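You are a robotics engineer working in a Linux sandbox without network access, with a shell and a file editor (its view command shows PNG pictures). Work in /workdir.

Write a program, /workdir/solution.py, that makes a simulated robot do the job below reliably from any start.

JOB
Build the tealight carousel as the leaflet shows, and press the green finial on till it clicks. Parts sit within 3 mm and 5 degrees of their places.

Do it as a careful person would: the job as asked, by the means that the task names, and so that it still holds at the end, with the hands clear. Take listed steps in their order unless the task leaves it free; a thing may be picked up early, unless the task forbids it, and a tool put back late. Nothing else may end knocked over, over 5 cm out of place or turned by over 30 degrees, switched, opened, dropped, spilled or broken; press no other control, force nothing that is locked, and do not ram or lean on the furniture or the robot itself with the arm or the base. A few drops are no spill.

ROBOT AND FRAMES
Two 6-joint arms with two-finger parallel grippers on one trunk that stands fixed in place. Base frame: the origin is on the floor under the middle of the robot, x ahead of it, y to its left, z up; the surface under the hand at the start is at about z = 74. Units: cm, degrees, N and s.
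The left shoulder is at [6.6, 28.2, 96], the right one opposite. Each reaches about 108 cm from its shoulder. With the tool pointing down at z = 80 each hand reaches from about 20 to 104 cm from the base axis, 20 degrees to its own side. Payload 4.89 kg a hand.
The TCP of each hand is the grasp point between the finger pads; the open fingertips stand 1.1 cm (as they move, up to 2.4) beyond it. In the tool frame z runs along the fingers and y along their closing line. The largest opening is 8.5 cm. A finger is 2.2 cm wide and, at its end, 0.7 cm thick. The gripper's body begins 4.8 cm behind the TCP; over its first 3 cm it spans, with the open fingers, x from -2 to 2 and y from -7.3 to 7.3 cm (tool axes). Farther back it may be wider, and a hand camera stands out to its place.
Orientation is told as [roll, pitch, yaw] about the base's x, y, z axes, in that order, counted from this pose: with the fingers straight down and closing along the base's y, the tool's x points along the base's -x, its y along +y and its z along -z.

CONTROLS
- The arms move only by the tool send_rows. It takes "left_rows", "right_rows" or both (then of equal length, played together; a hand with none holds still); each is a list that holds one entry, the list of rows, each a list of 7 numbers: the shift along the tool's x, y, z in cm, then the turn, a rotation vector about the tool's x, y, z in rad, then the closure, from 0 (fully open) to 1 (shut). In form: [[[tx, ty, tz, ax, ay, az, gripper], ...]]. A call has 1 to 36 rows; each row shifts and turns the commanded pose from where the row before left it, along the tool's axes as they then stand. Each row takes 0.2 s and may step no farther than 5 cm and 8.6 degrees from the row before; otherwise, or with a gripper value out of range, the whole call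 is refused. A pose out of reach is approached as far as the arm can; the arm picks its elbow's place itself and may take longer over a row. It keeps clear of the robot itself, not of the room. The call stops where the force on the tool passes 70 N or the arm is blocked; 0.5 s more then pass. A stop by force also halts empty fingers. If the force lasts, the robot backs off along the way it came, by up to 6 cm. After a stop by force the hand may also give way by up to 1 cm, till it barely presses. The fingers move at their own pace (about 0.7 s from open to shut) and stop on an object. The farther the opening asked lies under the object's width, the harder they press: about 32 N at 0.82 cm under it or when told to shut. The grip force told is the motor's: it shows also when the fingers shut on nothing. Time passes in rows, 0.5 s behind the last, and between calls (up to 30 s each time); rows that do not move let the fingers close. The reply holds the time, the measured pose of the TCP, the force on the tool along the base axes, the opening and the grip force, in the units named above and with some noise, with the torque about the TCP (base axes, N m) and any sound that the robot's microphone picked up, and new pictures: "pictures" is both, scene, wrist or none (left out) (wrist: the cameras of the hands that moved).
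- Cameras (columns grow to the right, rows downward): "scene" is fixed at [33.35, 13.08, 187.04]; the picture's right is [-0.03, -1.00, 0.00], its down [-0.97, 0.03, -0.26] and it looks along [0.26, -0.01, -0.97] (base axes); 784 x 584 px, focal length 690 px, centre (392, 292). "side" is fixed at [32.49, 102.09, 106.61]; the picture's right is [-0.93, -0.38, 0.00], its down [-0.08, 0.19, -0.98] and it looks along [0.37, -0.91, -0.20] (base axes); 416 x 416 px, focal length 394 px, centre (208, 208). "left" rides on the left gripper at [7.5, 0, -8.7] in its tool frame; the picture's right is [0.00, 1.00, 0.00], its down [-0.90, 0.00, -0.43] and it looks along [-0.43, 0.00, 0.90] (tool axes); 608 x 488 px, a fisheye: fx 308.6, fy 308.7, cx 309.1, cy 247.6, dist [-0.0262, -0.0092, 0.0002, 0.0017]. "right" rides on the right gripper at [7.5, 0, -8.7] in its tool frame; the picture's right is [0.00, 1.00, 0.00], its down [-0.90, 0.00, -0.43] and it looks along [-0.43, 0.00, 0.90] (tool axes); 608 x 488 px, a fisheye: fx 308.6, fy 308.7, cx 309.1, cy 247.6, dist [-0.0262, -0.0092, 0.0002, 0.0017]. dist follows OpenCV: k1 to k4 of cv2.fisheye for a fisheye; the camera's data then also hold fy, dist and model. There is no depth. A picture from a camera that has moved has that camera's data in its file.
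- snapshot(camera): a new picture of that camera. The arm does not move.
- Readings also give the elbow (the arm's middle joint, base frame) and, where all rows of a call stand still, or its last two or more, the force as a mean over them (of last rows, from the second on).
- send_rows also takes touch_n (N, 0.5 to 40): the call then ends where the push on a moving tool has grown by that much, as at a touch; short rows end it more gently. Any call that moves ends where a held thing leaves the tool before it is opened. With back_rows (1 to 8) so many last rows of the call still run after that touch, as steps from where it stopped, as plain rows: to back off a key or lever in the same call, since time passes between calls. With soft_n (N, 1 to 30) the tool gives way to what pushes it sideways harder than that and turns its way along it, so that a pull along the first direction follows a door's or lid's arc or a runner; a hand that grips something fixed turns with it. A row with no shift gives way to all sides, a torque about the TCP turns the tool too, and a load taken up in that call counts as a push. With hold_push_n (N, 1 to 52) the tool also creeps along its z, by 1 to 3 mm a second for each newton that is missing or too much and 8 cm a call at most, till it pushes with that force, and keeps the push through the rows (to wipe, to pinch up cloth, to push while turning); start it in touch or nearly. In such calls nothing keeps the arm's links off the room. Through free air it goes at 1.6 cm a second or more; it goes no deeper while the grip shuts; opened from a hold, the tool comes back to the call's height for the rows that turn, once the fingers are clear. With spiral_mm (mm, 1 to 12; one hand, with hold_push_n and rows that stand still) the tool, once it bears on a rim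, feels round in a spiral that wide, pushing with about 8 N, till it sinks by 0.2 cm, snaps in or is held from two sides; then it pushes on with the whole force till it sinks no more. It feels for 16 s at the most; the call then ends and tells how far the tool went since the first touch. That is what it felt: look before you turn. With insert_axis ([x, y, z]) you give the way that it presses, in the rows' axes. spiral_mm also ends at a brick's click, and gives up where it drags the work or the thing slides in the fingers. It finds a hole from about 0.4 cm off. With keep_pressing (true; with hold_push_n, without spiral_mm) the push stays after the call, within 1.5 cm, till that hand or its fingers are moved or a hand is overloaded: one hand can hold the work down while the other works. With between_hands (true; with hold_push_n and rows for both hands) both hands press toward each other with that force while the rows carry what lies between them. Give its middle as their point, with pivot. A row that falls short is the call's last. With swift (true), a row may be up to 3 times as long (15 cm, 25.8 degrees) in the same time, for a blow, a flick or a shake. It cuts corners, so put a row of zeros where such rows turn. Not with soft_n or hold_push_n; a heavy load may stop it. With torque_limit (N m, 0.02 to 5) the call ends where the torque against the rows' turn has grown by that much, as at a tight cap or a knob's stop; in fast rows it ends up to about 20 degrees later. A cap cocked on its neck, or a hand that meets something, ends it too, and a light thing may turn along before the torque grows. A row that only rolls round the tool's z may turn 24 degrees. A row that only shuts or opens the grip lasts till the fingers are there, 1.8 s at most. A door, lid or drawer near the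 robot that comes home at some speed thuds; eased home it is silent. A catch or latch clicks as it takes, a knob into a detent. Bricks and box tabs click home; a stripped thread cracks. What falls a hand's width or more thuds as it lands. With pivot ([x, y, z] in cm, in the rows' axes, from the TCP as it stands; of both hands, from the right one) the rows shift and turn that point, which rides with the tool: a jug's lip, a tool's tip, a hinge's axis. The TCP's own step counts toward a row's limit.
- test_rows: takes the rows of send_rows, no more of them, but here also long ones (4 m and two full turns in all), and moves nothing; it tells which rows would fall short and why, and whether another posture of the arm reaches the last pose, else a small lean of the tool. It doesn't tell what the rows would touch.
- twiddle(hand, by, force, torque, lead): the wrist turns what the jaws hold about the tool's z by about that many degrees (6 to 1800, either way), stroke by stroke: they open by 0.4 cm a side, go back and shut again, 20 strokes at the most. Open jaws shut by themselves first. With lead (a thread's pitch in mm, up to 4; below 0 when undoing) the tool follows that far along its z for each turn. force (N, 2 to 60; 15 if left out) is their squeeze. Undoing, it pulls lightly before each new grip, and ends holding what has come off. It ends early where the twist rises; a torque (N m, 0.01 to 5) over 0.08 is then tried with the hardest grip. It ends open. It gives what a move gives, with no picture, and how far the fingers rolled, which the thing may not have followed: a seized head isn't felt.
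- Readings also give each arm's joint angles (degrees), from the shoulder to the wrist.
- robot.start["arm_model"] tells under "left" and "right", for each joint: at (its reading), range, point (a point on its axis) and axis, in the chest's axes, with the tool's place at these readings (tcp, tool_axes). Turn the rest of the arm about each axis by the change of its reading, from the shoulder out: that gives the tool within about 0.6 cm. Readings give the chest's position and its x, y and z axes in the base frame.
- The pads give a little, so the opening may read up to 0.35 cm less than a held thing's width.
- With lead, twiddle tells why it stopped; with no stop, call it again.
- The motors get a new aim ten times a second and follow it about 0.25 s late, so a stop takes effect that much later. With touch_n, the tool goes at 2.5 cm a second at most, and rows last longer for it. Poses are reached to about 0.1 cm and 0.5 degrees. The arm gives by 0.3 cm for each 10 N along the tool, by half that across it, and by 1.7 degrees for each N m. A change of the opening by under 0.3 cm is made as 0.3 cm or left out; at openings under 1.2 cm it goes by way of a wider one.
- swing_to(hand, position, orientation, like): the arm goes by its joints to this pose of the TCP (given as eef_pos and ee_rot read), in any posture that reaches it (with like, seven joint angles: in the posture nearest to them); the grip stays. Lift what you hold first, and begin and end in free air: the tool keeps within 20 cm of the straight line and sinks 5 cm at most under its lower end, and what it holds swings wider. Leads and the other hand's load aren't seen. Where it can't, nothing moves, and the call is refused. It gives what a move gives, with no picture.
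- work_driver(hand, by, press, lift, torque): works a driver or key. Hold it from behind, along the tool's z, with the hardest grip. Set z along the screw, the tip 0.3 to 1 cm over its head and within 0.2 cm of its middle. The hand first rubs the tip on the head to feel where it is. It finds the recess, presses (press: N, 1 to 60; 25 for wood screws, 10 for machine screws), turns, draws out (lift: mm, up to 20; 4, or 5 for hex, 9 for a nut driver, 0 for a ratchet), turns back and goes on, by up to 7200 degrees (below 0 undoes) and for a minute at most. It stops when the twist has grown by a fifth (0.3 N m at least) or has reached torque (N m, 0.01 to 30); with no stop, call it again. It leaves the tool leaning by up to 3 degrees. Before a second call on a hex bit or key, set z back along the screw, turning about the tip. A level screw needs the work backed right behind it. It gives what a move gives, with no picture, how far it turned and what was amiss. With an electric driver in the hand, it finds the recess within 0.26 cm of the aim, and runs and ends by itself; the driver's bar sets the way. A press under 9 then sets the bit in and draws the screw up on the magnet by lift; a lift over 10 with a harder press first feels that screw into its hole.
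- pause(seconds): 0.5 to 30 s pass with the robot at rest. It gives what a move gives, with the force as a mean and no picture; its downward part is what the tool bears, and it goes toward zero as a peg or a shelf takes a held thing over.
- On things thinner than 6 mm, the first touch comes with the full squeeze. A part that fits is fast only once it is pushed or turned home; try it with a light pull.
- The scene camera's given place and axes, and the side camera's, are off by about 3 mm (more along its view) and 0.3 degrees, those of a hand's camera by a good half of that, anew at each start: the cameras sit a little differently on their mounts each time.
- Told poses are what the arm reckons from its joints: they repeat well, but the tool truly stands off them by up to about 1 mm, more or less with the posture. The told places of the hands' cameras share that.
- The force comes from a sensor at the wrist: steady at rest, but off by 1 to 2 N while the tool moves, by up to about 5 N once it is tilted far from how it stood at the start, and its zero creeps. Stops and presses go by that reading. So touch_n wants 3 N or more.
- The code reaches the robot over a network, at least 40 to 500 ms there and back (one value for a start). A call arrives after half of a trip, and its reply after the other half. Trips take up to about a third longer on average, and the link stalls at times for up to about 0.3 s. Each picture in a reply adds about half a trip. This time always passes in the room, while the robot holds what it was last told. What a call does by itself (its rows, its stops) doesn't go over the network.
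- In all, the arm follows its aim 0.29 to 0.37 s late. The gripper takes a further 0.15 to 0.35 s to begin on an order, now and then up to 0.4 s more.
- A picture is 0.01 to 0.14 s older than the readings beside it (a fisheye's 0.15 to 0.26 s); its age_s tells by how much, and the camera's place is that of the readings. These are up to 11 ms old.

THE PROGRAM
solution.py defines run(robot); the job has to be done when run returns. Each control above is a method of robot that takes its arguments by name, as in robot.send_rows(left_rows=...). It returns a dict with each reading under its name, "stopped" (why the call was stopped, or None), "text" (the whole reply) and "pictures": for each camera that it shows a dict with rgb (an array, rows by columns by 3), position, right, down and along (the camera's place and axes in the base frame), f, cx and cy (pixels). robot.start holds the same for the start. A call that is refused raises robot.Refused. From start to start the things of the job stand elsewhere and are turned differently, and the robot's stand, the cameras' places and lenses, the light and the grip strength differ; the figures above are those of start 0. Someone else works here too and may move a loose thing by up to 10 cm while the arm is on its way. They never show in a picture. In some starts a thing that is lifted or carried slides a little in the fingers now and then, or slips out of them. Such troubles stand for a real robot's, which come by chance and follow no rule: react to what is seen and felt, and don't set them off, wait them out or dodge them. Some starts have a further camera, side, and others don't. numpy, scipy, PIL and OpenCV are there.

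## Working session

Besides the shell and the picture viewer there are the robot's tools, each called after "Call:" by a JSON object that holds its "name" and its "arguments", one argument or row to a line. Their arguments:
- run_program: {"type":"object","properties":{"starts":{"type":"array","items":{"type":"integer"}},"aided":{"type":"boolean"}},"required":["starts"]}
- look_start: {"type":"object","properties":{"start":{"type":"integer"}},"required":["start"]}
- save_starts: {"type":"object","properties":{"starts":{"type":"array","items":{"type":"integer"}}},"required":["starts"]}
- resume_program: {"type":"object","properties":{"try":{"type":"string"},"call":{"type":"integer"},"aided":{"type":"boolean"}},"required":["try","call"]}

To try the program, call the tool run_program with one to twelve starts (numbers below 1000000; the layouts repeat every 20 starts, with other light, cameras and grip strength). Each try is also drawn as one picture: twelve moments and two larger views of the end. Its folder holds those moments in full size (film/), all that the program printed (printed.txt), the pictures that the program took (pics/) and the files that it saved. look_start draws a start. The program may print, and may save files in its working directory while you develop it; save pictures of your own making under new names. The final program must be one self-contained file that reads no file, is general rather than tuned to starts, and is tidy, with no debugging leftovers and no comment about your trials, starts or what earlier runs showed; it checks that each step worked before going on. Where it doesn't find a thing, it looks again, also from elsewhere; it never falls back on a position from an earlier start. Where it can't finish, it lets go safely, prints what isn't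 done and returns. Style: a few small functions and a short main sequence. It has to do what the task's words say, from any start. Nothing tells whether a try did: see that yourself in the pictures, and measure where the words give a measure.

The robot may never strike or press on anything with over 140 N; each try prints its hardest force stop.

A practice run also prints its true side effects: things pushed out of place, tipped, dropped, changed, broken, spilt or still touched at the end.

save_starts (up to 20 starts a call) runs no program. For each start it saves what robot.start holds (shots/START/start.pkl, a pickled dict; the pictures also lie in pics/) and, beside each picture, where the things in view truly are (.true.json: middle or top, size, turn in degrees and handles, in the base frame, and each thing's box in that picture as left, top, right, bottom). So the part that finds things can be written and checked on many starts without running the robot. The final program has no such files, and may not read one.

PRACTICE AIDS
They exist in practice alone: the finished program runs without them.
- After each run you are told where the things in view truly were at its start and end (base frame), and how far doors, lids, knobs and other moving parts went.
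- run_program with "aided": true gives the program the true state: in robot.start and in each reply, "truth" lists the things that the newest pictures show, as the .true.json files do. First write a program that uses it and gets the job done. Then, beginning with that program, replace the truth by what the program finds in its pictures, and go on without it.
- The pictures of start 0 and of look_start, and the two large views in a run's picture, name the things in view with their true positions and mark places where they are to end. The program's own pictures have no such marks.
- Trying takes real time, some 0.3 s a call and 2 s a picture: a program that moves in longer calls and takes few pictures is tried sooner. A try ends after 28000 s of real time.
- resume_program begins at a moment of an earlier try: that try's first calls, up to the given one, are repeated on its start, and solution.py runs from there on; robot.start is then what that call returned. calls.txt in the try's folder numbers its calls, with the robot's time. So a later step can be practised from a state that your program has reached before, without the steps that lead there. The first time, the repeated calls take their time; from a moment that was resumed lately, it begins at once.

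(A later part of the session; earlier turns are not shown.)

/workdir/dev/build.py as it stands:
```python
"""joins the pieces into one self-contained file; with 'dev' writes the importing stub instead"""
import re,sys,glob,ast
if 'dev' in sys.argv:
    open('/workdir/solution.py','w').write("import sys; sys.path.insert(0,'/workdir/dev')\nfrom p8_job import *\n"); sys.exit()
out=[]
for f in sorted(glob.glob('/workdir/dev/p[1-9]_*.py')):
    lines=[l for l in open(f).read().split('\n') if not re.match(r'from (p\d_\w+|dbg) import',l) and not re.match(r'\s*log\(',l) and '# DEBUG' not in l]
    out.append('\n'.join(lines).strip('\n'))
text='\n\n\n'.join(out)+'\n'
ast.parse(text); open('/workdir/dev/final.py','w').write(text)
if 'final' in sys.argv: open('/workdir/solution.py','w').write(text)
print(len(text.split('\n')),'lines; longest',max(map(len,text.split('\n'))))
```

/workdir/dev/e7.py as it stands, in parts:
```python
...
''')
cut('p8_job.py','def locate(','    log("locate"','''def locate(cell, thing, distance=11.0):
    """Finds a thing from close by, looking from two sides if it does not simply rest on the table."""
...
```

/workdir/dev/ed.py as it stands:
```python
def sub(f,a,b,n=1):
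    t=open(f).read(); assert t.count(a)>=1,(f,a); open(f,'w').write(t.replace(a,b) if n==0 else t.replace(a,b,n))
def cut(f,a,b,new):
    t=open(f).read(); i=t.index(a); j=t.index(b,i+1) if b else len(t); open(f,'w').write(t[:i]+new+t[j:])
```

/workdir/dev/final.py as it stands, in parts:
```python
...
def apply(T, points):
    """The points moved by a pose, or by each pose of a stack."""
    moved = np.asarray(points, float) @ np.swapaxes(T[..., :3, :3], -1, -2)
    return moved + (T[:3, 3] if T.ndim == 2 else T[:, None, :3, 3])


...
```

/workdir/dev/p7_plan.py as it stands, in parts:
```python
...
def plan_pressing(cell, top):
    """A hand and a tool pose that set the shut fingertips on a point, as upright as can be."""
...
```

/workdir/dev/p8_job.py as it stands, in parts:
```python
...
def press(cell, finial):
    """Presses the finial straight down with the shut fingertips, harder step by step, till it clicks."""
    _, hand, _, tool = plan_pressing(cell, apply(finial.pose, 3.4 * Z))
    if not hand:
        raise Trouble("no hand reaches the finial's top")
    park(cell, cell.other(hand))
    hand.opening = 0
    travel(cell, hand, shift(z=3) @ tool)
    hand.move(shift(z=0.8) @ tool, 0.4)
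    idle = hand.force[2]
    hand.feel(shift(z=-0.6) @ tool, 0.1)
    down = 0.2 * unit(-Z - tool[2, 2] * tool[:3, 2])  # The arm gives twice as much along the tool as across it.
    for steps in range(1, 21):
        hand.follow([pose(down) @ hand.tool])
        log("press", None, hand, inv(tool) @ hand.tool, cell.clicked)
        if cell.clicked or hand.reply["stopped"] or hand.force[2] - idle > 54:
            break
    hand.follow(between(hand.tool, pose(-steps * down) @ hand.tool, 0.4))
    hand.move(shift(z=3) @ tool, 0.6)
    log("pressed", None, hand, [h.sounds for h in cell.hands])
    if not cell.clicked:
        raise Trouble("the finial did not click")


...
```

```bash
cd /workdir/dev && cat p6_hand.py p7_plan.py
```

```text
from p5_find import *


# ---------------------------------------------------------------- the hands and what is known of the room

BALLS = {r: Shape([lathe((0.4, -0.92), (0.92, -0.4), (0.92, 0.4), (0.4, 0.92), sides=10) * r]) for r in set(BALL_RADII)}


def home(side):
    return shift(33, 58 * side, 106) @ DOWN


def arm_figures(side, tool, joints, gap):
    """The posed shapes of a gripper and of its arm."""
    balls = [(BALLS[radius], pose(centre)) for radius, centre in zip(BALL_RADII, arm_at(side, joints)[1][0])]
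    return [(shape, tool) for shape in gripper(round(max(gap, 0), 1))] + balls


class Trouble(Exception):
    """A step that did not work, and is to be tried again from a new look."""


class Hand:
    """One arm. grip is the pose of the held thing in the tool's frame, and width its width between the pads.

    trail is its last route, and glare the washed-out share of its camera's picture. whim is the share of chance
    in its plans; it grows with each failure, so that the next go differs.
    """

    def __init__(self, robot, name):
        self.robot, self.name, self.side = robot, name, SIDES[name]
        self.held, self.grip, self.width, self.opening = None, None, None, OPEN
        self.camera, self.calibrations, self.whim, self.sounds = CAMERA, [], 0.0, ""
        self.trail = np.array([home(self.side)] * 2)
        self.read(robot.start)
        self.glare = self.view(robot.start["pictures"][name]).washed_out.mean()

    def read(self, reply):
        axes = Rotation.from_euler("xyz", reply[self.name + "_ee_rot"], degrees=True).as_matrix()
        self.tool = pose(reply[self.name + "_eef_pos"], axes) @ DOWN
        self.joints = np.delete(reply[self.name + "_joint angles"], 2)
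        self.gap, self.force, self.reply = reply[self.name + "_finger_gap"], reply[self.name + "_force"], reply
        self.sounds += reply.get("text", "").partition("heard:")[2].partition("\n")[0]
        if self.held:
            self.held.pose = self.tool @ self.grip

    def rows(self, poses):
        """The argument that asks for a row to each of the poses."""
        way, closure = [self.tool, *poses], float(np.clip(1 - self.opening / OPEN, 0, 1))
        return {self.name + "_rows": [[[*map(float, untwist(inv(a) @ b)), closure] for a, b in zip(way, way[1:])]]}

    def can_follow(self, poses):
        """Whether the robot itself finds the way within reach and clear of its own body."""
        try:
            return "fall short" not in self.robot.test_rows(**self.rows(poses[::-(len(poses) // 36 + 1)][::-1]))["text"]
        except self.robot.Refused:
            return False

    def follow(self, poses, pictures="none", **options):
        """Takes the tool through the poses, a row for each; False if it was stopped or fell short."""
        for first in range(0, len(poses), 36):
            way, gap = poses[first:first + 36], self.gap
            self.read(self.robot.send_rows(**self.rows(way), pictures=pictures, **options))
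            shut_on_nothing = self.gap < max(self.opening, 0) + 0.07 < gap - 0.07
            if self.held and (shut_on_nothing or "left the tool" in self.reply["text"]):
                part, self.held = self.held, None
                part.pose = shift(z=TABLE + 1 - part.middle[2]) @ part.pose
                raise Trouble(f"the {part.kind.name} slipped out of the {self.name} hand")
            if self.reply["stopped"] or not near(self.tool, way[-1], 1, 3):
                return False
        return True

    def feel(self, goal, step):
        """Moves toward the goal, unless it touches something first."""
        return self.follow(between(self.tool, goal, step), touch_n=4)

    def go(self, poses):
        if not self.follow(poses):
            raise Trouble(f"the {self.name} hand did not get there: {self.reply['stopped'] or 'it fell short'}")

    def move(self, goal, step):
        self.go(between(self.tool, goal, step))

    def set_opening(self, opening):
        self.opening = min(opening, OPEN)
        self.follow([self.tool])

    def squeeze(self, kind, width):
        """Shuts on a part, lightly on a tealight's thin cup, and tells whether the fingers met it."""
        self.set_opening(width - (0.35 if kind is TEALIGHT else 0.9))
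        return max(self.opening + 0.1, width - 0.4) < self.gap < width + 0.25 or self.gap < width < 0.3

    def hold(self, part, T, width):
        self.held, self.grip, self.width, part.pose = part, inv(self.tool) @ T, width, T

    def actual_grip(self):
        tool = inv(self.grip)
        final = self.width == self.held.kind.grips[0].width and tool[2, 2] < -0.6
        return Grip(tool, self.width, 0, final)

    def figures(self):
        return arm_figures(self.side, self.tool, self.joints, self.gap)

    def view(self, picture, screens=()):
        """A picture of the hand's camera. Open fingers in it tell how the camera sits on its mount."""
        view = View(picture, self.tool @ self.camera, [], self)
        if self.gap > OPEN - 0.1 and len(self.calibrations) < 9:
            view.camera, doubt = self.tool @ CAMERA, (0.2, 0.2, 0.3, 0.1, 0.1, 0.1)
            fit = refine([view], open_pads(), self.tool, view.camera, doubt, (), (12, 8, 5, 3, 2, 2))
            if fit.score > 0.6:
                self.calibrations.append(untwist(inv(CAMERA) @ inv(fit.pose) @ view.camera))
                self.camera = CAMERA @ twist(np.median(self.calibrations, 0))
        view.camera, view.screens = self.tool @ self.camera, self.figures()[:2] + list(screens)
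        return view


class Cell:
    """The robot and the things around it."""

    def __init__(self, robot):
        self.robot, self.things, self.scene_error = robot, [], np.eye(4)
        self.hands = [Hand(robot, name) for name in SIDES]
        first = self.overview(robot.start)
        self.wall, self.cloth = find_wall(first), find_cloth(first)

    @property
    def clicked(self):
        return any(sound in hand.sounds for hand in self.hands for sound in ("snap", "click"))

    def other(self, hand):
        return self.hands[hand is self.hands[0]]

    def vary(self, whim):
        for hand in self.hands:
            hand.whim += whim

    def find(self, kind):
        return next((thing for thing in self.things if thing.kind is kind), None)

    def without(self, *left_out):
        return [thing for thing in self.things if thing not in left_out]

    def loose(self):
        return [thing for thing in self.things if not thing.host and all(thing is not hand.held for hand in self.hands)]

    def built(self, kind):
        return [thing for thing in self.things if thing.kind is kind and thing.host]

    def next_kind(self):
        return next((kind for kind in STEPS if len(self.built(kind)) < STOCK[kind]), None)

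    def relocate(self, thing, T):
        """Notes a thing's new pose; what has been built onto it goes along."""
        change = T @ inv(thing.pose)
        for part in self.things:
            if part.stands_on(thing):
                part.pose = change @ part.pose

    def seats(self, kind):
        """The poses in which a part of this kind may still be put in."""
        host, poses = self.find(STEPS[kind].host), []
        for seat in host.pose @ np.array(STEPS[kind].seats) if host and (host.host or host.kind is BASE) else ():
            if all(norm(part.pose[:3, 3] - seat[:3, 3]) > 0.9 for part in self.built(kind)):
                in_step = turn(Z, heading(self.find(BASE).pose) - heading(seat)) if kind.turned else np.eye(4)
                poses += list(seat @ in_step @ kind.spins[::2 if kind is HUB else 1])
        return np.reshape(poses, (-1, 4, 4))

    def settle(self, part):
        """Counts a part as built in if it sits in one of the free seats, and tells whether it does."""
        part.host = None
        for offset in inv(self.seats(part.kind)) @ part.pose:
            straight = angle(offset[:3, 2], Z) < 5.5 and (part.kind.turned or abs(heading(offset)) < 8)
            if straight and norm(offset[:3, 3]) < 0.45:
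                part.host, part.pose = self.find(STEPS[part.kind].host), shift(z=-offset[2, 3]) @ part.pose
                break
        return part.host is not None

    def look(self, hand):
        hand.follow([hand.tool] * 2, pictures="wrist")
        return hand.view(hand.reply["pictures"][hand.name], self.other(hand).figures())

    def overview(self, reply=None):
        picture = (reply or self.robot.snapshot(camera="scene"))["pictures"]["scene"]
        axes = Rotation.from_matrix(np.c_[picture["right"], picture["down"], picture["along"]]).as_matrix()
        arms = [figure for hand in self.hands for figure in hand.figures()]
        return View(picture, self.scene_error @ pose(picture["position"], axes), arms)
from p6_hand import *


# ---------------------------------------------------------------- planning

Plan = namedtuple("Plan", "cost hand grip pose")
NO_PLAN = Plan(np.inf, None, None, None)
RELEASE, HOVER = 0.7, 4.5
SETTING_DOWN = 7.0
CHANCE = np.random.default_rng(0)


class Obstacles:
    """Points to keep clear of, over a floor on which the base may stand."""

    def __init__(self, points, floor=-np.inf, base=None):
        self.tree = cKDTree(points, leafsize=64, compact_nodes=False, balanced_tree=False)
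        self.floor, self.base = floor, base

    def distance(self, points, limit):
        on_base = self.base is not None and norm(points[..., :2] - self.base.middle[:2]) < 9.5
        height = points[..., 2] - self.floor - 1.8 * on_base
        return np.minimum(self.tree.query(points, distance_upper_bound=limit)[0], height)


def arm_points(figures):
    return [apply(T, shape.surface(1.5 if shape in BALLS.values() else 0.6)) for shape, T in figures]


@functools.cache
def parked_arm(side):
    return Obstacles(np.vstack(arm_points(arm_figures(side, home(side), joints_for(side, home(side)), OPEN))))


def obstacles(cell, left_out=None, hands=()):
    """The room, the things but the one left out, and the arms of these hands."""
    clouds = [KEEP_OFF.surface(1.2), WALL.surface(1.2) + (cell.wall - 1.2) * X, cell.cloth]
    clouds += [apply(thing.pose, thing.kind.shape.surface(np.clip(thing.kind.shape.radius / 25, 0.25, 1)))
               for thing in cell.without(left_out)]
    clouds += [points for hand in hands for points in arm_points(hand.figures())]
    return Obstacles(np.vstack(clouds), TABLE, cell.find(BASE))


@functools.cache
def gripper_points(gap):
    """Points on the gripper, each with the room that it is to be left."""
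    clouds = [shape.surface(pitch) for shape, pitch in zip(gripper(gap), (0.45, 1.3, 1.3))]
    return np.vstack(clouds), np.repeat((0.15, 0.8, 0.9), [len(points) for points in clouds])


def clearance(around, tools, gap, side=None, cargo=np.zeros((0, 3))):
    """For each tool pose: the spare room round the gripper, its cargo and, if a side is given, that arm."""
    points, margins = gripper_points(round(max(gap, 0), 1))
    groups = [(around, apply(tools, np.vstack([points, cargo])), np.r_[margins, np.zeros(len(cargo))])]
    if side:
        balls = arm_at(side, np.nan_to_num(joints_for(side, tools)))[1]
        groups += [(around, balls, BALL_RADII + 0.5), (parked_arm(-side), balls, BALL_RADII + 4)]
    room = np.full(len(tools), 3.0)
    for around, points, margins in groups:
        room = np.minimum(room, (around.distance(points, 3 + margins.max()) - margins).min(1))
    return room


def crowding(room):
    """The cost of so little spare room."""
    return np.inf if room < 0 else 3 * max(0, 0.8 - room) ** 2 + 0.1 * (3 - room)


def backed(tool, *distances):
    return np.array([tool @ shift(z=-distance) for distance in distances])


def raised(tool, *heights):
    return np.array([shift(z=height) @ tool for height in heights])


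def strain(hand, ways):
    """For each way (a few tool poses): a cost for the wrist's travel and the arm's stretch; inf if out of reach."""
    joints = joints_for(hand.side, ways).reshape(len(ways), -1, 6)
    travel = np.abs(joints[:, 0] - hand.joints) @ (0.006, 0, 0, 0.002, 0.002, 0.003)
    near_limits = np.maximum(0, np.maximum(LIMITS[:, 0] + 22 - joints, joints - LIMITS[:, 1] + 22)).sum(2).max(1)
    reachable = np.isfinite(joints).all((1, 2)) & (np.ptp(joints[..., 5], axis=1) < 90)
    return np.where(reachable, travel + near_limits / 15 + hand.whim * CHANCE.random(len(ways)), np.inf)


def cheapest(costs, complete, patience):
    """The best plan: complete(index) makes the plan of one option, which costs at least costs[index].

    Once there is a plan, the search ends after so many options in a row that are no better.
    """
    best, idle = NO_PLAN, 0
    for index in np.argsort(costs):
        if costs[index] + 0.2 >= best.cost or idle > patience:
            break
        plan = complete(index)
        best, idle = (plan, 0) if plan.cost < best.cost else (best, idle + (best.cost < np.inf))
    return best


def plan_placing(cell, around, hand, kind, grip, chosen=None):
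    """The seat at which this hand best puts in a part that it holds by this grip, or the one chosen before."""
    seats, depth = cell.seats(kind), STEPS[kind].depth
    if not len(seats):
        return NO_PLAN
    ways = np.array([raised(seat @ grip.tool, min(depth / 4, 0.4), depth / 2, depth + 1, depth + 5) for seat in seats])
    costs = strain(hand, ways)
    if chosen is not None:
        costs += 2 * np.abs(seats - chosen).sum((1, 2)).clip(0, 2)

    def complete(index):
        room = clearance(around, ways[index], grip.width + RELEASE, hand.side)
        return Plan(costs[index] + (crowding(room[2]) if room.min() > -0.1 else np.inf), hand, grip, seats[index])

    return cheapest(costs, complete, 6)


def plan_meeting(cell, around, giver, first, second):
    """Where the part is best held for two grips at once: low over the table, and away from the carousel."""
    left, right = (first, second)[::giver.side]
    up, across = -unit(left.tool[:3, 2] + right.tool[:3, 2]), unit(right.tool[:3, 2] - left.tool[:3, 2])
    level = inv(pose((first.tool[:3, 3] + second.tool[:3, 3]) / 2, np.c_[np.cross(across, up), across, up]))
    spots = box(cell.wall - np.array([57, 49, 41]), (-20, -10, 0, 10, 20), (83, 88, 96, 104))
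    options = np.array([(*spot, pitch) for spot in spots for pitch in (0, -25)])
    poses = np.array([pose(option[:3]) @ turn(Y, option[3]) @ level for option in options])
    costs = (options[:, 2] - 83) / 12 + np.abs(options[:, 3]) / 80
    costs += np.maximum(0, 24 - norm(options[:, :2] - cell.find(BASE).middle[:2])) / 10
    sides = [(hand, grip, poses[:, None] @ backed(grip.tool, 0, HOVER))
             for hand, grip in ((giver, first), (cell.other(giver), second))]
    costs += sum(strain(hand, ways) for hand, _, ways in sides) / 2

    def complete(index):
        room = np.min([clearance(around, ways[index], grip.width + grip.spare, hand.side)
                       for hand, grip, ways in sides])
        return Plan(costs[index] + crowding(room - 2), cell.other(giver), second, poses[index])

    return cheapest(costs, complete, 6)


def plan_handover(cell, around, giver, kind, first, placing):
    """The grip by which the other hand best takes a part over to put it in, and the part's pose for that."""
    seconds = [(number, grip._replace(tool=spin @ grip.tool)) for number, grip in enumerate(kind.grips) if grip.final
               for spin in kind.spins[::2]]
    apart = np.array([angle(first.tool[:3, 2], grip.tool[:3, 2]) for _, grip in seconds])
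    costs = np.where(np.abs(apart - 92) < 45, [grip.cost for _, grip in seconds] + ((apart - 85) / 50) ** 2, np.inf)
    holding = Obstacles(np.vstack([apply(tool, gripper_points(round(first.width + extra, 1))[0]) for extra, tool in
                                   zip((0, RELEASE, RELEASE), backed(first.tool, 0, 0, 2))]))

    def complete(index):
        number, second = seconds[index]
        cost = costs[index] + placing(cell.other(giver), number)
        if cost < np.inf:
            cost += crowding(clearance(holding, backed(second.tool, 0, 1.5, 4), second.width + second.spare).min())
        meeting = plan_meeting(cell, around, giver, first, second) if cost < np.inf else NO_PLAN
        return meeting._replace(cost=cost + meeting.cost / 4)

    return cheapest(costs, complete, 3)


def placing_costs(cell, around, kind):
    """What it costs a hand to put a part in by each of its kind's grips, worked out when first asked for."""
    return functools.cache(lambda hand, number: plan_placing(cell, around, hand, kind, kind.grips[number]).cost)


def plan_pick(cell, part):
    """The hand and the grip to pick a part up with, so that it can be put in, if need be by the other hand."""
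    kind, around = part.kind, obstacles(cell, part)
    lying = kind.turned and abs(part.pose[2, 2]) < 0.97
    level = turn(Z, np.degrees(np.arctan2(part.pose[2, 1], part.pose[2, 0])) * lying)
    options = [(hand, number, grip._replace(tool=level @ spin @ grip.tool)) for number, grip in enumerate(kind.grips)
               for spin in kind.spins for hand in cell.hands if (part.pose @ level @ spin @ grip.tool)[2, 2] < -0.45]
    tools = part.pose @ np.array([grip.tool for _, _, grip in options])
    ways = np.concatenate([tools[:, None] @ backed(np.eye(4), 0, 1, 2.5, HOVER), (shift(z=4) @ tools)[:, None]], 1)
    costs = (angle(tools[:, :3, 2], -Z) / 45) ** 2 + [grip.cost + 2.5 * (not grip.final) for _, _, grip in options]
    efforts = [strain(hand, ways) + 3 * hand.glare for hand in cell.hands]
    costs += np.where([hand is cell.hands[0] for hand, _, _ in options], *efforts)
    placing = placing_costs(cell, around, kind)

    @functools.cache
    def onward(hand, number):
        grip = kind.grips[number]
        if grip.final and placing(hand, number) < np.inf:
            return placing(hand, number)
        return 2.5 * grip.final + min(plan_handover(cell, around, hand, kind, grip, placing).cost, SETTING_DOWN)

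    def complete(index):
        hand, number, grip = options[index]
        room = clearance(around, ways[index, :1], grip.width)[0]
        for spare, penalty in ((grip.spare, 0), (0.6, 3)) if room > 0 else ():
            approach = clearance(around, ways[index], grip.width + spare, hand.side).min()
            cost = penalty + crowding(room) + crowding(approach)
            if cost < np.inf:
                return Plan(costs[index] + cost + onward(hand, number), hand, grip._replace(spare=spare), part.pose)
        return NO_PLAN

    return cheapest(costs + 0.5, complete, 60 if kind.turned else 12)


def plan_setting_down(cell, around, hand, grip):
    """A free spot within easy reach, and a way for the held part to rest there."""
    kind = hand.held.kind
    rests = [rest for rest in kind.rests if apply(rest, kind.shape.corners)[:, 2].min() < 0.5]
    handy = [rest @ spin for rest in rests[::3] for spin in kind.spins if (rest @ spin @ grip.tool)[2, 2] < -0.45]
    rests = np.array(handy + [rest @ spin for rest in rests if abs(rest[2, 2]) > 0.99 for spin in kind.spins])
    spots = box(cell.wall - np.arange(33, 60, 4), range(-28, 33, 4), [TABLE])
    roomy = np.minimum(around.tree.query(spots + Z)[0], 13) - np.abs(spots[:, 1]) / 20
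    roomy += np.minimum(norm(spots - cell.find(BASE).pose[:3, 3]), 22)
    poses = np.concatenate([pose(spot) @ rests for spot in spots[np.argsort(-roomy)[:3]]])
    ways = np.array([raised(T @ grip.tool, 0.1, 2, 5) for T in poses])
    costs = strain(hand, ways) + (angle(ways[:, 0, :3, 2], -Z) / 45) ** 2 + np.repeat((0, 0.2, 0.4), len(rests))
    costs += 5 * (poses[:, 2, 2] < -0.5)

    def complete(index):
        room = clearance(around, ways[index], grip.width + RELEASE, hand.side).min()
        return Plan(costs[index] + crowding(room + 0.1), hand, grip, poses[index])

    return cheapest(costs, complete, 6)


def plan_view(cell, point, distance, sights, screens):
    """An empty hand and a tool pose whose camera shows the point past the screens, from about one of the sights."""
    around = obstacles(cell, hands=[hand for hand in cell.hands if hand.held])
    leans = [np.eye(4)] + [turn(axis, tilt) for axis in circle(1, 0, 8) for tilt in (20, 40, 60)]
    tools = np.array([pose(point) @ lean @ turn(Z, yaw) @ DOWN @ shift(z=-distance - extra)
                      for lean in leans for yaw in range(0, 360, 30) for extra in (0, 5)])
    eyes, hands = (tools @ CAMERA)[:, :3, 3] - point, [hand for hand in cell.hands if not hand.held]
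    costs = (angle(eyes[:, None], sights).min(1) / 30) ** 2 + (angle(tools[:, :3, 2], -Z) / 50) ** 2 + norm(eyes) / 15
    for thing, grow in itertools.product(screens, (0, 0.8)):
        back = inv(thing.pose)
        costs += 2 * thing.kind.shape.hides(apply(back, point + eyes), apply(back, point + Z), grow)
    costs = np.concatenate([costs + strain(hand, tools[:, None]) + 10 * hand.glare for hand in hands])

    def complete(index):
        hand, tool = hands[index // len(tools)], tools[index % len(tools)]
        return Plan(costs[index] + crowding(clearance(around, tool[None], OPEN, hand.side)[0] - 1.5), hand, None, tool)

    return cheapest(costs, complete, 12)


def plan_pressing(cell, top):
    """A hand and a tool pose that set the shut fingertips on a point, as upright as can be."""
    around, tools = obstacles(cell), []
    for yaw, tilt in itertools.product(range(0, 360, 30), TILTS):
        lowest = np.array([0.7 * np.sign(tilt), 0, fingertip(0)])
        tools.append(pose(top) @ turn(Z, yaw) @ DOWN @ turn(Y, -tilt) @ pose(-lowest))
    ways = np.array([raised(tool, 0.5, 3, -2) for tool in tools])
    costs = np.concatenate([(angle(ways[:, 0, :3, 2], -Z) / 15) ** 2 + strain(hand, ways) for hand in cell.hands])

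    def complete(index):
        hand, number = cell.hands[index // len(tools)], index % len(tools)
        room = clearance(around, ways[number, :2], 0, hand.side).min()
        return Plan(costs[index] + crowding(room), hand, None, tools[number])

    return cheapest(costs, complete, 6)


def rows_along(side, waypoints):
    """Tool poses a row apart on the way through these joint angles, slower near both ends."""
    fine = np.vstack([np.linspace(a, b, 60) for a, b in zip(waypoints, waypoints[1:])])
    tools = arm_at(side, fine)[0]
    turns = Rotation.from_matrix(tools[:-1, :3, :3].swapaxes(1, 2) @ tools[1:, :3, :3]).magnitude()
    progress = np.r_[0, np.cumsum(np.maximum(norm(np.diff(tools[:, :3, 3], axis=0)) / 3.5, np.degrees(turns) / 6.5))]
    rows = np.arange(1, int(progress[-1]) + 4)
    speeds = np.minimum(1, 0.4 * np.minimum(rows, rows[::-1]))
    marks = np.r_[0, np.cumsum(speeds)] * progress[-1] / speeds.sum()
    return arm_at(side, np.stack([np.interp(marks, progress, column) for column in fine.T], 1))[0]


def detours(hand, goal):
    """Joint angles from the tool to the goal: straight on, then by ever higher ways, then by ways drawn by chance."""
    def joints_near(tool, joints, otherwise):
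        found = joints_for(hand.side, tool)[0]
        return found if np.abs(found - joints).max() < 70 else otherwise

    start, end = hand.joints, joints_for(hand.side, goal)[0]
    yield start, end
    bends = [(0 * Z, 0 * Z), (-10 * Z, 0 * Z)] + [(0 * Z, swerve) for swerve in circle(12, 0, 4) if hand.held]
    plain = [(rise, back, back, swerve) for rise in (0, 3, 6, 10, 16, 24, 34) for back, swerve in bends]
    drawn = [(CHANCE.uniform(-10, 30), *CHANCE.normal([-5 * Z, -5 * Z, 0 * Z], [[5], [5], [12]])) for _ in range(120)]
    for rise, *retreats, swerve in plain + drawn:
        vias, top = [], max(hand.tool[2, 3], goal[2, 3]) + rise
        for joints, tool in zip((start, end), (hand.tool @ pose(retreats[0]), goal @ pose(retreats[1]))):
            behind, lift = joints_near(tool, joints, joints), max(0, top - tool[2, 3])
            leaned_back = behind - lift * np.array([0, 1, 0, 1, 0, 0])
            vias.append([behind, joints_near(shift(z=lift) @ tool, behind, leaned_back)])
        middle = (vias[0][1] + vias[1][1]) / 2
        middle = joints_near(pose(swerve) @ arm_at(hand.side, middle)[0][0], middle, middle)
        yield np.clip([start, *vias[0], middle, *vias[1][::-1], end], *LIMITS.T)


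def routes(cell, hand, goal):
    """Tool poses to the goal: first ways with ample room, which may shrink toward the ends, then tighter ones."""
    around, tight = obstacles(cell, hand.held, [cell.other(hand)]), []
    cargo = apply(hand.grip, hand.held.kind.shape.surface(0.6)) if hand.held else np.zeros((0, 3))
    retrace = [hand.trail[::-1]] * int(near(hand.tool, hand.trail[-1], 0.5, 2) and near(goal, hand.trail[0], 0.5, 2))
    fresh = (rows_along(hand.side, way) for way in detours(hand, goal))
    for number, tools in enumerate(itertools.chain(retrace, fresh)):
        room = clearance(around, tools, hand.width if hand.held else hand.opening, hand.side, cargo)
        room[:7] = np.minimum(room[:7], clearance(around, tools[:7], hand.gap))
        caution = min(1, (42 / (number + 1)) ** 1.5)
        needed = np.min([room[end] + 0.15 * caution * norm(tools[:, :3, 3] - tools[end, :3, 3]) for end in (0, -1)], 0)
        if np.all(room > np.minimum(needed, 0.8 + 1.7 * caution) - 0.2):
            yield tools
        elif np.all(room > np.minimum(needed, 0.3) - 0.2):
            tight.append((np.exp(-room).sum(), number, tools))
    yield from (tools for _, _, tools in sorted(tight))


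def plan_route(cell, hand, goal):
    if np.isnan(joints_for(hand.side, goal)).any():
        raise Trouble(f"the {hand.name} hand does not reach its goal")
    for tools in routes(cell, hand, goal):
        if hand.can_follow([*tools[1:-1], goal]):
            hand.trail = tools
            return [*(hand.tool @ inv(tools[0]) @ tools[1:2]), *tools[2:-1], goal]
    raise Trouble(f"the {hand.name} hand has no free way")
```

```bash
cd /workdir/dev && mkdir -p bak8 && cp p?_*.py bak8/ && python - <<'E'
from ed import *
sub('p8_job.py','''    """Presses the finial straight down with the shut fingertips, harder step by step, till it clicks."""
    _, hand, _, tool = plan_pressing(cell, apply(finial.pose, 3.4 * Z))''','''    """Presses the finial straight down with the shut fingertips till it clicks; each new go may press harder."""
    finial.tries += 1
    _, hand, _, tool = plan_pressing(cell, apply(finial.pose, 3.4 * Z))''')
sub('p8_job.py','hand.force[2] - idle > 54:','hand.force[2] - idle > min(18 + 8 * finial.tries, 54):')
E
python build.py; cat > /workdir/solution.py <<'E'
import sys; sys.path.insert(0,'/workdir/dev')
from drop import *
E
cat /workdir/solution.py
```

```text
1822 lines; longest 120
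import sys; sys.path.insert(0,'/workdir/dev')
from drop import *
```

Call:
{"name": "run_program", "arguments": {
  "starts": [13,17,19,14,2,16]
}}

```text
start 13: the program ran to its end; ended at 1431 s after 709 calls; force stops 0; side effects: none; picture: runs/029_start13/film.png
truly, at the start (base frame, cm): carousel base middle [65.0, 11.2, 76.0], turned -91.0 degrees; tealight middle [64.3, 48.6, 75.1], turned -71.0 degrees; tealight middle [56.1, 35.5, 75.1], turned -155.0 degrees; tealight middle [80.3, -2.0, 75.1], turned -123.0 degrees; tealight middle [36.6, 25.0, 75.1], turned -7.0 degrees; green mast middle [71.7, 31.7, 80.3], turned 93.0 degrees; brass spindle middle [62.3, 28.3, 77.5], turned 64.0 degrees; red hub middle [42.9, 17.3, 75.3], turned -21.0 degrees; wooden vane middle [53.7, -14.8, 75.1], turned -123.0 degrees; wooden vane middle [50.1, 1.1, 75.1], turned 77.0 degrees; wooden vane middle [74.3, -14.1, 75.1], turned 82.0 degrees; wooden vane middle [43.0, -25.4, 75.1], turned -139.0 degrees; wooden vane middle [70.5, -34.2, 75.1], turned -114.0 degrees; wooden vane middle [40.0, -7.1, 75.1], turned 157.0 degrees; green finial middle [69.5, -10.0, 74.9], turned 149.0 degrees; vane holder middle [62.2, -19.5, 75.4], turned -90.0 degrees
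truly, at the end (base frame, cm): carousel base middle [65.0, 11.2, 76.0], turned -91.0 degrees; tealight middle [60.2, 6.5, 76.9], turned -118.0 degrees; tealight middle [60.4, 16.0, 76.9], turned 161.0 degrees; tealight middle [69.6, 6.4, 76.9], turned 146.0 degrees; tealight middle [69.8, 15.7, 76.9], turned -14.0 degrees; green mast middle [65.0, 11.2, 81.5], turned 103.0 degrees; brass spindle middle [65.0, 11.2, 89.0], turned 72.0 degrees; red hub middle [65.0, 11.2, 90.0], turned -61.0 degrees; wooden vane middle [61.7, 5.7, 91.0], turned -121.0 degrees; wooden vane middle [68.1, 5.6, 91.0], turned -61.0 degrees; wooden vane middle [68.4, 16.7, 91.0], turned 59.0 degrees; wooden vane middle [61.9, 16.9, 91.0], turned 119.0 degrees; wooden vane middle [58.6, 11.4, 91.0], turned 179.0 degrees; wooden vane middle [71.5, 11.1, 91.0], turned -1.0 degrees; green finial middle [65.0, 11.2, 93.1], turned -91.0 degrees; pink tablet middle [31.9, -57.0, 79.0], turned -90.0 degrees
layout 13 ns/029_start13
Trouble: forced drop tealight.
Trouble: the tealight is not where it was.
Trouble: forced drop hub.
Trouble: the mast does not sit right.
Trouble: the spindle does not sit right.
The carousel is built, and the finial has clicked on.

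start 17: the program ran to its end; ended at 1226 s after 586 calls; force stops 0; side effects: none; picture: runs/029_start17/film.png
truly, at the start (base frame, cm): carousel base middle [62.7, 10.7, 76.0], turned -89.0 degrees; tealight middle [72.7, 39.3, 75.1], turned 110.0 degrees; tealight middle [53.5, 27.9, 75.1], turned -138.0 degrees; tealight middle [39.0, 18.7, 75.1], turned 171.0 degrees; tealight middle [63.3, 44.8, 75.1], turned -126.0 degrees; green mast middle [61.3, 32.3, 80.3], turned 87.0 degrees; brass spindle middle [48.9, 22.5, 77.5], turned 18.0 degrees; red hub middle [43.6, 6.8, 75.3], turned -61.0 degrees; wooden vane middle [43.7, -28.0, 75.1], turned -142.0 degrees; wooden vane middle [45.6, -16.3, 75.1], turned 152.0 degrees; wooden vane middle [78.2, -30.8, 75.1], turned -51.0 degrees; wooden vane middle [67.1, -41.7, 75.1], turned 170.0 degrees; wooden vane middle [74.3, -17.5, 75.1], turned -114.0 degrees; wooden vane middle [56.2, -14.1, 75.1], turned 78.0 degrees; green finial middle [45.7, -4.3, 74.9], turned -178.0 degrees; vane holder middle [62.2, -19.5, 75.4], turned -90.0 degrees
truly, at the end (base frame, cm): carousel base middle [62.7, 10.7, 76.0], turned -89.0 degrees; tealight middle [67.5, 6.2, 76.9], turned 78.0 degrees; tealight middle [67.3, 15.4, 76.9], turned -149.0 degrees; tealight middle [58.0, 15.4, 76.9], turned 173.0 degrees; tealight middle [58.1, 5.9, 76.9], turned 157.0 degrees; green mast middle [62.7, 10.7, 81.5], turned 66.0 degrees; brass spindle middle [62.8, 10.7, 89.0], turned 4.0 degrees; red hub middle [62.8, 10.7, 90.0], turned -60.0 degrees; wooden vane middle [59.5, 5.1, 91.0], turned -120.0 degrees; wooden vane middle [54.6, 20.0, 75.2], turned -133.0 degrees; wooden vane middle [66.0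, 5.1, 91.0], turned -60.0 degrees; wooden vane middle [59.6, 16.3, 91.0], turned 120.0 degrees; wooden vane middle [66.0, 16.2, 91.0], turned 60.0 degrees; wooden vane middle [69.2, 10.7, 91.0], turned 0.0 degrees; green finial middle [45.7, -4.3, 74.9], turned -178.0 degrees; pink tablet middle [31.9, -57.0, 79.0], turned -90.0 degrees
layout 17 ns/029_start17
Trouble: the left hand did not get hold of the tealight.
Trouble: forced drop vane.
Trouble: the vane cannot be reached.
Trouble: the vane cannot be reached.
Trouble: the vane cannot be reached.
Trouble: the vane cannot be reached.
Trouble: the vane cannot be reached.
Trouble: the vane cannot be reached.
Trouble: the vane cannot be reached.
Trouble: the vane cannot be reached.
Trouble: the vane cannot be reached.
Trouble: the vane cannot be reached.
Trouble: the vane cannot be reached.
Not done: 1 x vane, 1 x finial, the finial's click

start 19: the program ran to its end; ended at 1490 s after 717 calls; force stops 0; side effects: none; picture: runs/029_start19/film.png
truly, at the start (base frame, cm): carousel base middle [62.9, 8.5, 76.0], turned -90.0 degrees; tealight middle [60.9, 30.9, 75.1], turned -18.0 degrees; tealight middle [58.1, 23.1, 75.1], turned -152.0 degrees; tealight middle [45.9, 16.2, 75.1], turned -26.0 degrees; tealight middle [52.6, 35.1, 75.1], turned -132.0 degrees; green mast middle [70.0, 29.2, 80.3], turned 86.0 degrees; brass spindle middle [47.5, 22.9, 77.5], turned 165.0 degrees; red hub middle [75.7, -39.3, 75.3], turned -174.0 degrees; wooden vane middle [44.3, 6.6, 75.1], turned 75.0 degrees; wooden vane middle [36.6, -14.2, 75.1], turned -44.0 degrees; wooden vane middle [51.3, -9.3, 75.1], turned -15.0 degrees; wooden vane middle [81.2, -1.3, 75.1], turned -34.0 degrees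; wooden vane middle [81.2, -25.5, 75.1], turned -55.0 degrees; wooden vane middle [49.0, -22.4, 75.1], turned 111.0 degrees; green finial middle [48.2, -5.2, 74.9], turned 165.0 degrees; vane holder middle [62.2, -19.5, 75.4], turned -90.0 degrees
truly, at the end (base frame, cm): carousel base middle [62.9, 8.5, 76.0], turned -90.0 degrees; tealight middle [67.6, 3.8, 76.9], turned -94.0 degrees; tealight middle [58.2, 13.2, 76.9], turned -168.0 degrees; tealight middle [67.5, 13.2, 76.9], turned -25.0 degrees; tealight middle [58.2, 3.9, 76.9], turned -135.0 degrees; green mast middle [62.9, 8.5, 81.5], turned 65.0 degrees; brass spindle middle [62.9, 8.5, 89.0], turned 124.0 degrees; red hub middle [62.9, 8.5, 90.0], turned -119.0 degrees; wooden vane middle [59.8, 2.9, 91.0], turned -119.0 degrees; wooden vane middle [59.6, 14.0, 91.0], turned 121.0 degrees; wooden vane middle [69.4, 8.6, 91.0], turned 1.0 degrees; wooden vane middle [66.3, 3.0, 91.0], turned -59.0 degrees; wooden vane middle [56.5, 8.3, 91.0], turned -179.0 degrees; wooden vane middle [66.0, 14.1, 91.0], turned 61.0 degrees; green finial middle [62.9, 8.5, 93.1], turned -75.0 degrees; pink tablet middle [31.9, -57.0, 79.0], turned -90.0 degrees
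layout 19 ns/029_start19
no drop ('tealight', 1, 'tilt', (125, 9))
Trouble: forced drop spindle.
no drop ('hub', 0, 'tilt', (130, 10))
The carousel is built, and the finial has clicked on.

start 14: the program ran to its end; ended at 1826 s after 806 calls; force stops 0; side effects: none; picture: runs/029_start14/film.png
truly, at the start (base frame, cm): carousel base middle [67.9, 13.5, 76.0], turned -90.0 degrees; tealight middle [63.5, 39.8, 75.1], turned -70.0 degrees; tealight middle [67.0, 32.0, 75.1], turned -156.0 degrees; tealight middle [50.5, 16.7, 75.1], turned -20.0 degrees; tealight middle [60.6, 48.0, 75.1], turned 57.0 degrees; green mast middle [74.1, 37.7, 80.3], turned 88.0 degrees; brass spindle middle [62.0, 26.3, 77.5], turned -149.0 degrees; red hub middle [59.1, -7.1, 75.3], turned -70.0 degrees; wooden vane middle [88.3, 5.3, 75.1], turned -135.0 degrees; wooden vane middle [50.1, 7.6, 75.1], turned -179.0 degrees; wooden vane middle [81.9, -5.4, 75.1], turned -57.0 degrees; wooden vane middle [44.0, -9.4, 75.1], turned -120.0 degrees; wooden vane middle [49.6, -5.3, 75.1], turned 87.0 degrees; wooden vane middle [84.5, -28.9, 75.1], turned -133.0 degrees; green finial middle [55.6, -34.6, 74.9], turned 49.0 degrees; vane holder middle [67.2, -14.5, 75.4], turned -90.0 degrees
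truly, at the end (base frame, cm): carousel base middle [67.9, 13.5, 76.0], turned -90.0 degrees; tealight middle [72.5, 18.2, 76.9], turned -83.0 degrees; tealight middle [63.3, 18.1, 76.9], turned -170.0 degrees; tealight middle [63.2, 8.8, 76.9], turned -25.0 degrees; tealight middle [72.6, 8.8, 76.9], turned 13.0 degrees; green mast middle [67.9, 13.5, 81.5], turned 83.0 degrees; brass spindle middle [67.9, 13.5, 89.0], turned 105.0 degrees; red hub middle [67.9, 13.5, 90.0], turned 29.0 degrees; wooden vane middle [67.8, 7.1, 91.0], turned -91.0 degrees; wooden vane middle [73.6, 16.6, 91.0], turned 29.0 degrees; wooden vane middle [73.4, 10.2, 91.0], turned -31.0 degrees; wooden vane middle [62.3, 10.4, 91.0], turned -151.0 degrees; wooden vane middle [62.4, 16.9, 91.0], turned 149.0 degrees; wooden vane middle [68.0, 20.0, 91.0], turned 89.0 degrees; green finial middle [67.9, 13.5, 93.1], turned -99.0 degrees; pink tablet middle [36.9, -52.0, 79.0], turned -90.0 degrees
layout 14 ns/029_start14
Trouble: forced drop spindle.
Trouble: forced drop hub.
Trouble: the hub is not where it was.
Trouble: forced drop finial.
Trouble: the finial cannot be reached.
Trouble: the right hand did not get hold of the finial.
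The carousel is built, and the finial has clicked on.

start 2: the program ran to its end; ended at 1330 s after 645 calls; force stops 0; side effects: none; picture: runs/029_start2/film.png
truly, at the start (base frame, cm): carousel base middle [49.5, 5.5, 76.0], turned -8.0 degrees; tealight middle [66.5, 30.5, 75.1], turned -3.0 degrees; tealight middle [72.1, 40.5, 75.1], turned 14.0 degrees; tealight middle [56.0, 28.4, 75.1], turned 145.0 degrees; tealight middle [68.5, 7.3, 75.1], turned -13.0 degrees; green mast middle [66.0, 22.8, 80.3], turned 108.0 degrees; brass spindle middle [78.5, 0.3, 77.5], turned -114.0 degrees; red hub middle [91.3, -15.1, 75.3], turned 136.0 degrees; wooden vane middle [86.7, -25.1, 75.1], turned -19.0 degrees; wooden vane middle [53.8, -20.1, 75.1], turned -35.0 degrees; wooden vane middle [80.7, 12.0, 75.1], turned 94.0 degrees; wooden vane middle [72.6, -18.7, 76.5], turned 4.0 degrees; wooden vane middle [90.8, -2.1, 75.1], turned -52.0 degrees; wooden vane middle [55.6, -34.7, 75.1], turned -61.0 degrees; green finial middle [34.9, -0.5, 74.9], turned -177.0 degrees; mast holder middle [66.9, 20.2, 75.3], turned -72.0 degrees
truly, at the end (base frame, cm): carousel base middle [49.5, 5.5, 76.0], turned -8.0 degrees; tealight middle [44.2, 1.4, 76.9], turned 140.0 degrees; tealight middle [53.5, 0.2, 76.9], turned -40.0 degrees; tealight middle [45.5, 10.7, 76.9], turned 119.0 degrees; tealight middle [54.7, 9.4, 76.9], turned -20.0 degrees; green mast middle [49.5, 5.4, 81.5], turned 87.0 degrees; brass spindle middle [49.5, 5.5, 89.0], turned -120.0 degrees; red hub middle [49.5, 5.5, 90.0], turned 171.0 degrees; wooden vane middle [43.1, 6.4, 91.0], turned 171.0 degrees; wooden vane middle [55.8, 4.5, 91.0], turned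 -9.0 degrees; wooden vane middle [45.5, 0.4, 91.0], turned -129.0 degrees; wooden vane middle [53.5, 10.5, 91.0], turned 51.0 degrees; wooden vane middle [47.1, 11.5, 91.0], turned 112.0 degrees; wooden vane middle [51.8, -0.5, 91.0], turned -68.0 degrees; green finial middle [49.5, 5.5, 93.1], turned 117.0 degrees; pink tablet middle [36.9, -57.0, 79.0], turned -90.0 degrees
layout 2 uns/029_start2
Trouble: forced drop tealight.
Trouble: forced drop vane.
The carousel is built, and the finial has clicked on.

start 16: the program ran to its end; ended at 1812 s after 755 calls; force stops 0; side effects: none; picture: runs/029_start16/film.png
truly, at the start (base frame, cm): carousel base middle [72.9, 3.5, 76.0], turned -90.0 degrees; tealight middle [63.2, 37.1, 75.1], turned 42.0 degrees; tealight middle [56.3, 19.7, 75.1], turned -161.0 degrees; tealight middle [71.6, 38.6, 75.1], turned -27.0 degrees; tealight middle [68.9, 18.8, 75.1], turned 150.0 degrees; green mast middle [77.9, 29.3, 80.3], turned 87.0 degrees; brass spindle middle [85.1, 18.5, 77.5], turned -148.0 degrees; red hub middle [52.2, -18.8, 75.3], turned 65.0 degrees; wooden vane middle [54.4, -0.2, 75.1], turned -42.0 degrees; wooden vane middle [79.8, -13.2, 75.1], turned 31.0 degrees; wooden vane middle [57.9, -32.5, 75.1], turned -8.0 degrees; wooden vane middle [88.1, -11.4, 75.1], turned 65.0 degrees; wooden vane middle [58.2, -10.4, 75.1], turned -12.0 degrees; wooden vane middle [87.5, -35.4, 75.1], turned 95.0 degrees; green finial middle [87.5, -0.9, 74.9], turned 52.0 degrees; vane holder middle [72.2, -24.5, 75.4], turned -90.0 degrees
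truly, at the end (base frame, cm): carousel base middle [72.9, 3.5, 76.0], turned -90.0 degrees; tealight middle [77.6, -1.1, 76.9], turned 16.0 degrees; tealight middle [77.5, 8.2, 76.9], turned -162.0 degrees; tealight middle [68.2, -1.1, 76.9], turned -92.0 degrees; tealight middle [68.3, 8.2, 76.9], turned 148.0 degrees; green mast middle [72.9, 3.5, 81.5], turned 64.0 degrees; brass spindle middle [72.9, 3.5, 89.0], turned -164.0 degrees; red hub middle [72.9, 3.5, 90.0], turned 89.0 degrees; wooden vane middle [78.6, 6.6, 91.0], turned 29.0 degrees; wooden vane middle [78.4, 0.1, 91.0], turned -31.0 degrees; wooden vane middle [73.1, 9.9, 91.0], turned 89.0 degrees; wooden vane middle [72.8, -3.0, 91.0], turned -91.0 degrees; wooden vane middle [67.4, 6.8, 91.0], turned 149.0 degrees; wooden vane middle [67.3, 0.4, 91.0], turned -151.0 degrees; green finial middle [72.9, 3.5, 93.1], turned -156.0 degrees; pink tablet middle [41.9, -62.0, 79.0], turned -90.0 degrees
layout 16 ns/029_start16
Trouble: forced drop tealight.
Trouble: the vane slipped out of the left hand.
Trouble: the vane slipped out of the right hand.
Trouble: the right hand did not get there: stopped in row 1 (right hand): the held thing left the tool; the commanded pose is now the measured one.
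Trouble: forced drop vane.
Trouble: the vane slipped out of the left hand.
Trouble: the vane slipped out of the left hand.
The carousel is built, and the finial has clicked on.
```

```bash
cd /workdir && tail -60 runs/029_start17/log.txt | cut -c1-220; ls runs/029_start17 runs/029_start17/film
```

```text
291 locate vane 0.86 (57.63 23.51 75.07) yaw -133.0 tilt 131.5
292 peg [0.97 0.69] -0.7
293 TROUBLE left t=1094.5 gap 8.48 f 0.0 F [-0.4, 0.8, 0.5] at [ 33.  58. 106.] right t=1125.3 gap 8.53 f 0.0 F [-1.1, 0.1, 1.1] at [51. 20. 86.] the vane cannot be reached  
294 measure base 0.91 (62.86 10.78 74.05) yaw 0.7 tilt 0.2 d [ 0.1   0.01 -0.  ]
295 measure tealight 0.81 (67.67 6.08 75.88) yaw -32.3 tilt 2.0 d [ 0.   -0.12  0.01]
296 measure vane 0.86 (64.69 10.71 91.36) yaw -0.5 tilt 1.8 d [-0.01 -0.03  0.  ]
297 measure vane 0.82 (61.88 12.37 91.37) yaw 119.4 tilt 2.1 d [-0.03  0.   -0.01]
298 measure vane 0.92 (63.78 9.05 91.36) yaw -61.0 tilt 2.9 d [-0.01 -0.07 -0.01]
299 measure vane 0.93 (61.87 9.11 91.38) yaw -120.6 tilt 1.7 d [-0.02 -0.03 -0.  ]
300 measure vane 0.94 (63.77 12.37 91.36) yaw 59.4 tilt 2.3 d [-0.    0.02 -0.  ]
301 install vane 5 t=1131.6
302 locate vane 0.86 (57.67 23.49 75.09) yaw -132.9 tilt 131.5
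303 peg [0.95 0.69] -0.7
304 TROUBLE left t=1094.5 gap 8.48 f 0.0 F [-0.4, 0.8, 0.5] at [ 33.  58. 106.] right t=1141.2 gap 8.53 f 0.0 F [-1.1, 0.6, 0.8] at [51. 20. 86.] the vane cannot be reached  
305 measure base 0.90 (62.86 10.81 74.04) yaw 0.5 tilt 0.2 d [ 0.07  0.04 -0.01]
306 measure tealight 0.75 (67.64 6.09 75.87) yaw -32.1 tilt 2.0 d [-0.02 -0.01  0.01]
307 measure vane 0.88 (64.68 10.72 91.34) yaw -0.6 tilt 1.8 d [-0.03 -0.04  0.  ]
308 measure vane 0.84 (61.89 12.37 91.36) yaw 119.5 tilt 2.1 d [-0.02 -0.04 -0.  ]
309 measure vane 0.92 (63.77 9.08 91.35) yaw -61.0 tilt 2.9 d [-0.04 -0.01 -0.  ]
310 measure vane 0.95 (61.88 9.13 91.37) yaw -120.7 tilt 1.7 d [-0.01 -0.03 -0.01]
311 measure vane 0.91 (63.78 12.35 91.35) yaw 59.6 tilt 2.3 d [-0.02 -0.05  0.01]
312 install vane 5 t=1147.7
313 locate vane 0.85 (57.66 23.50 75.08) yaw -133.0 tilt 131.5
314 peg [0.95 0.69] -0.7
315 TROUBLE left t=1094.5 gap 8.48 f 0.0 F [-0.4, 0.8, 0.5] at [ 33.  58. 106.] right t=1157.5 gap 8.53 f 0.0 F [-0.8, 0.5, 0.9] at [51. 20. 86.] the vane cannot be reached  
316 measure base 0.86 (62.66 10.76 74.03) yaw 0.6 tilt 0.2 d [-0.11 -0.01 -0.02]
317 measure tealight 0.66 (67.41 6.15 75.85) yaw -32.3 tilt 2.1 d [-0.03  0.11  0.01]
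318 measure vane 0.82 (64.62 10.70 91.33) yaw -0.5 tilt 1.8 d [ 0.16  0.03 -0.01]
319 measure vane 0.83 (61.83 12.33 91.35) yaw 119.4 tilt 2.1 d [ 0.16  0.02 -0.01]
320 measure vane 0.87 (63.72 9.06 91.34) yaw -61.0 tilt 2.9 d [ 0.17  0.04 -0.02]
321 measure vane 0.93 (61.84 9.10 91.37) yaw -120.8 tilt 1.6 d [0.17 0.04 0.01]
322 measure vane 0.87 (63.70 12.30 91.34) yaw 59.5 tilt 2.3 d [ 0.15  0.01 -0.01]
323 install vane 5 t=1175.5
324 locate vane 0.85 (57.66 23.37 75.07) yaw -133.1 tilt 131.5
325 peg [0.92 0.69] -0.7
326 TROUBLE left t=1188.8 gap 8.48 f 0.1 F [0.9, 1.3, 1.2] at [55. 26. 90.] right t=1169.1 gap 8.53 f 0.1 F [-0.7, 0.6, 1.1] at [ 33. -58. 106.] the vane cannot be reached  
327 measure base 0.79 (62.90 10.67 74.05) yaw 0.8 tilt 0.5 d [ 0.14  0.01 -0.02]
328 measure tealight 0.81 (67.64 6.05 75.91) yaw -32.9 tilt 2.4 d [-0.02 -0.03  0.01]
329 measure tealight 0.82 (67.51 15.32 75.85) yaw -13.2 tilt 2.4 d [ 0.02 -0.06  0.  ]
330 measure vane 0.93 (64.69 10.67 91.35) yaw -0.4 tilt 1.8 d [-0.1   0.02 -0.02]
331 measure vane 0.81 (61.91 12.33 91.36) yaw 119.5 tilt 2.5 d [-0.09  0.04 -0.01]
332 measure vane 0.84 (63.79 9.07 91.37) yaw -60.9 tilt 2.6 d [-0.09  0.04 -0.  ]
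333 measure vane 0.89 (61.92 9.11 91.38) yaw -120.5 tilt 1.7 d [-0.07  0.04 -0.  ]
334 measure vane 0.82 (63.78 12.29 91.36) yaw 59.5 tilt 2.2 d [-0.08  0.03  0.01]
335 install vane 5 t=1194.5
336 locate vane 0.84 (57.69 23.37 75.08) yaw -133.1 tilt 131.5
337 peg [0.91 0.66] -0.7
338 TROUBLE left t=1203.1 gap 8.48 f 0.1 F [0.4, 0.4, 0.9] at [55. 25. 90.] right t=1169.1 gap 8.53 f 0.1 F [-0.7, 0.6, 1.1] at [ 33. -58. 106.] the vane cannot be reached  
339 measure base 0.75 (62.85 10.69 74.03) yaw 0.6 tilt 0.5 d [ 0.05  0.03 -0.03]
340 measure tealight 0.84 (67.58 6.06 75.90) yaw -34.2 tilt 2.5 d [0.01 0.   0.01]
341 measure tealight 0.82 (67.48 15.34 75.84) yaw -12.6 tilt 2.5 d [ 0.01  0.01 -0.  ]
342 measure vane 0.91 (64.65 10.67 91.33) yaw -0.4 tilt 1.9 d [ 0.05 -0.01 -0.03]
343 measure vane 0.77 (61.88 12.34 91.34) yaw 119.5 tilt 2.5 d [ 0.06 -0.   -0.01]
344 measure vane 0.83 (63.75 9.07 91.35) yaw -60.9 tilt 2.5 d [ 0.06 -0.   -0.01]
345 measure vane 0.92 (61.89 9.10 91.36) yaw -120.6 tilt 1.8 d [ 0.06 -0.01 -0.  ]
346 measure vane 0.81 (63.75 12.29 91.34) yaw 59.5 tilt 2.2 d [ 0.06 -0.01 -0.02]
347 install vane 5 t=1208.7
348 locate vane 0.84 (57.66 23.41 75.06) yaw -133.0 tilt 131.7
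349 peg [0.91 0.71] -0.7
350 TROUBLE left t=1218.3 gap 8.48 f 0.0 F [0.2, 1.3, 0.3] at [52. 23. 86.] right t=1169.1 gap 8.53 f 0.1 F [-0.7, 0.6, 1.1] at [ 33. -58. 106.] the vane cannot be reached  
runs/029_start17:
calls.txt
film
film.png
log.txt
ov
pics
printed.txt
solution.py

runs/029_start17/film:
00_0s.png
01_86s.png
02_212s.png
03_437s.png
04_643s.png
05_790s.png
06_989s.png
07_1064s.png
08_1107s.png
09_1143s.png
10_1190s.png
11_1226s.png
```

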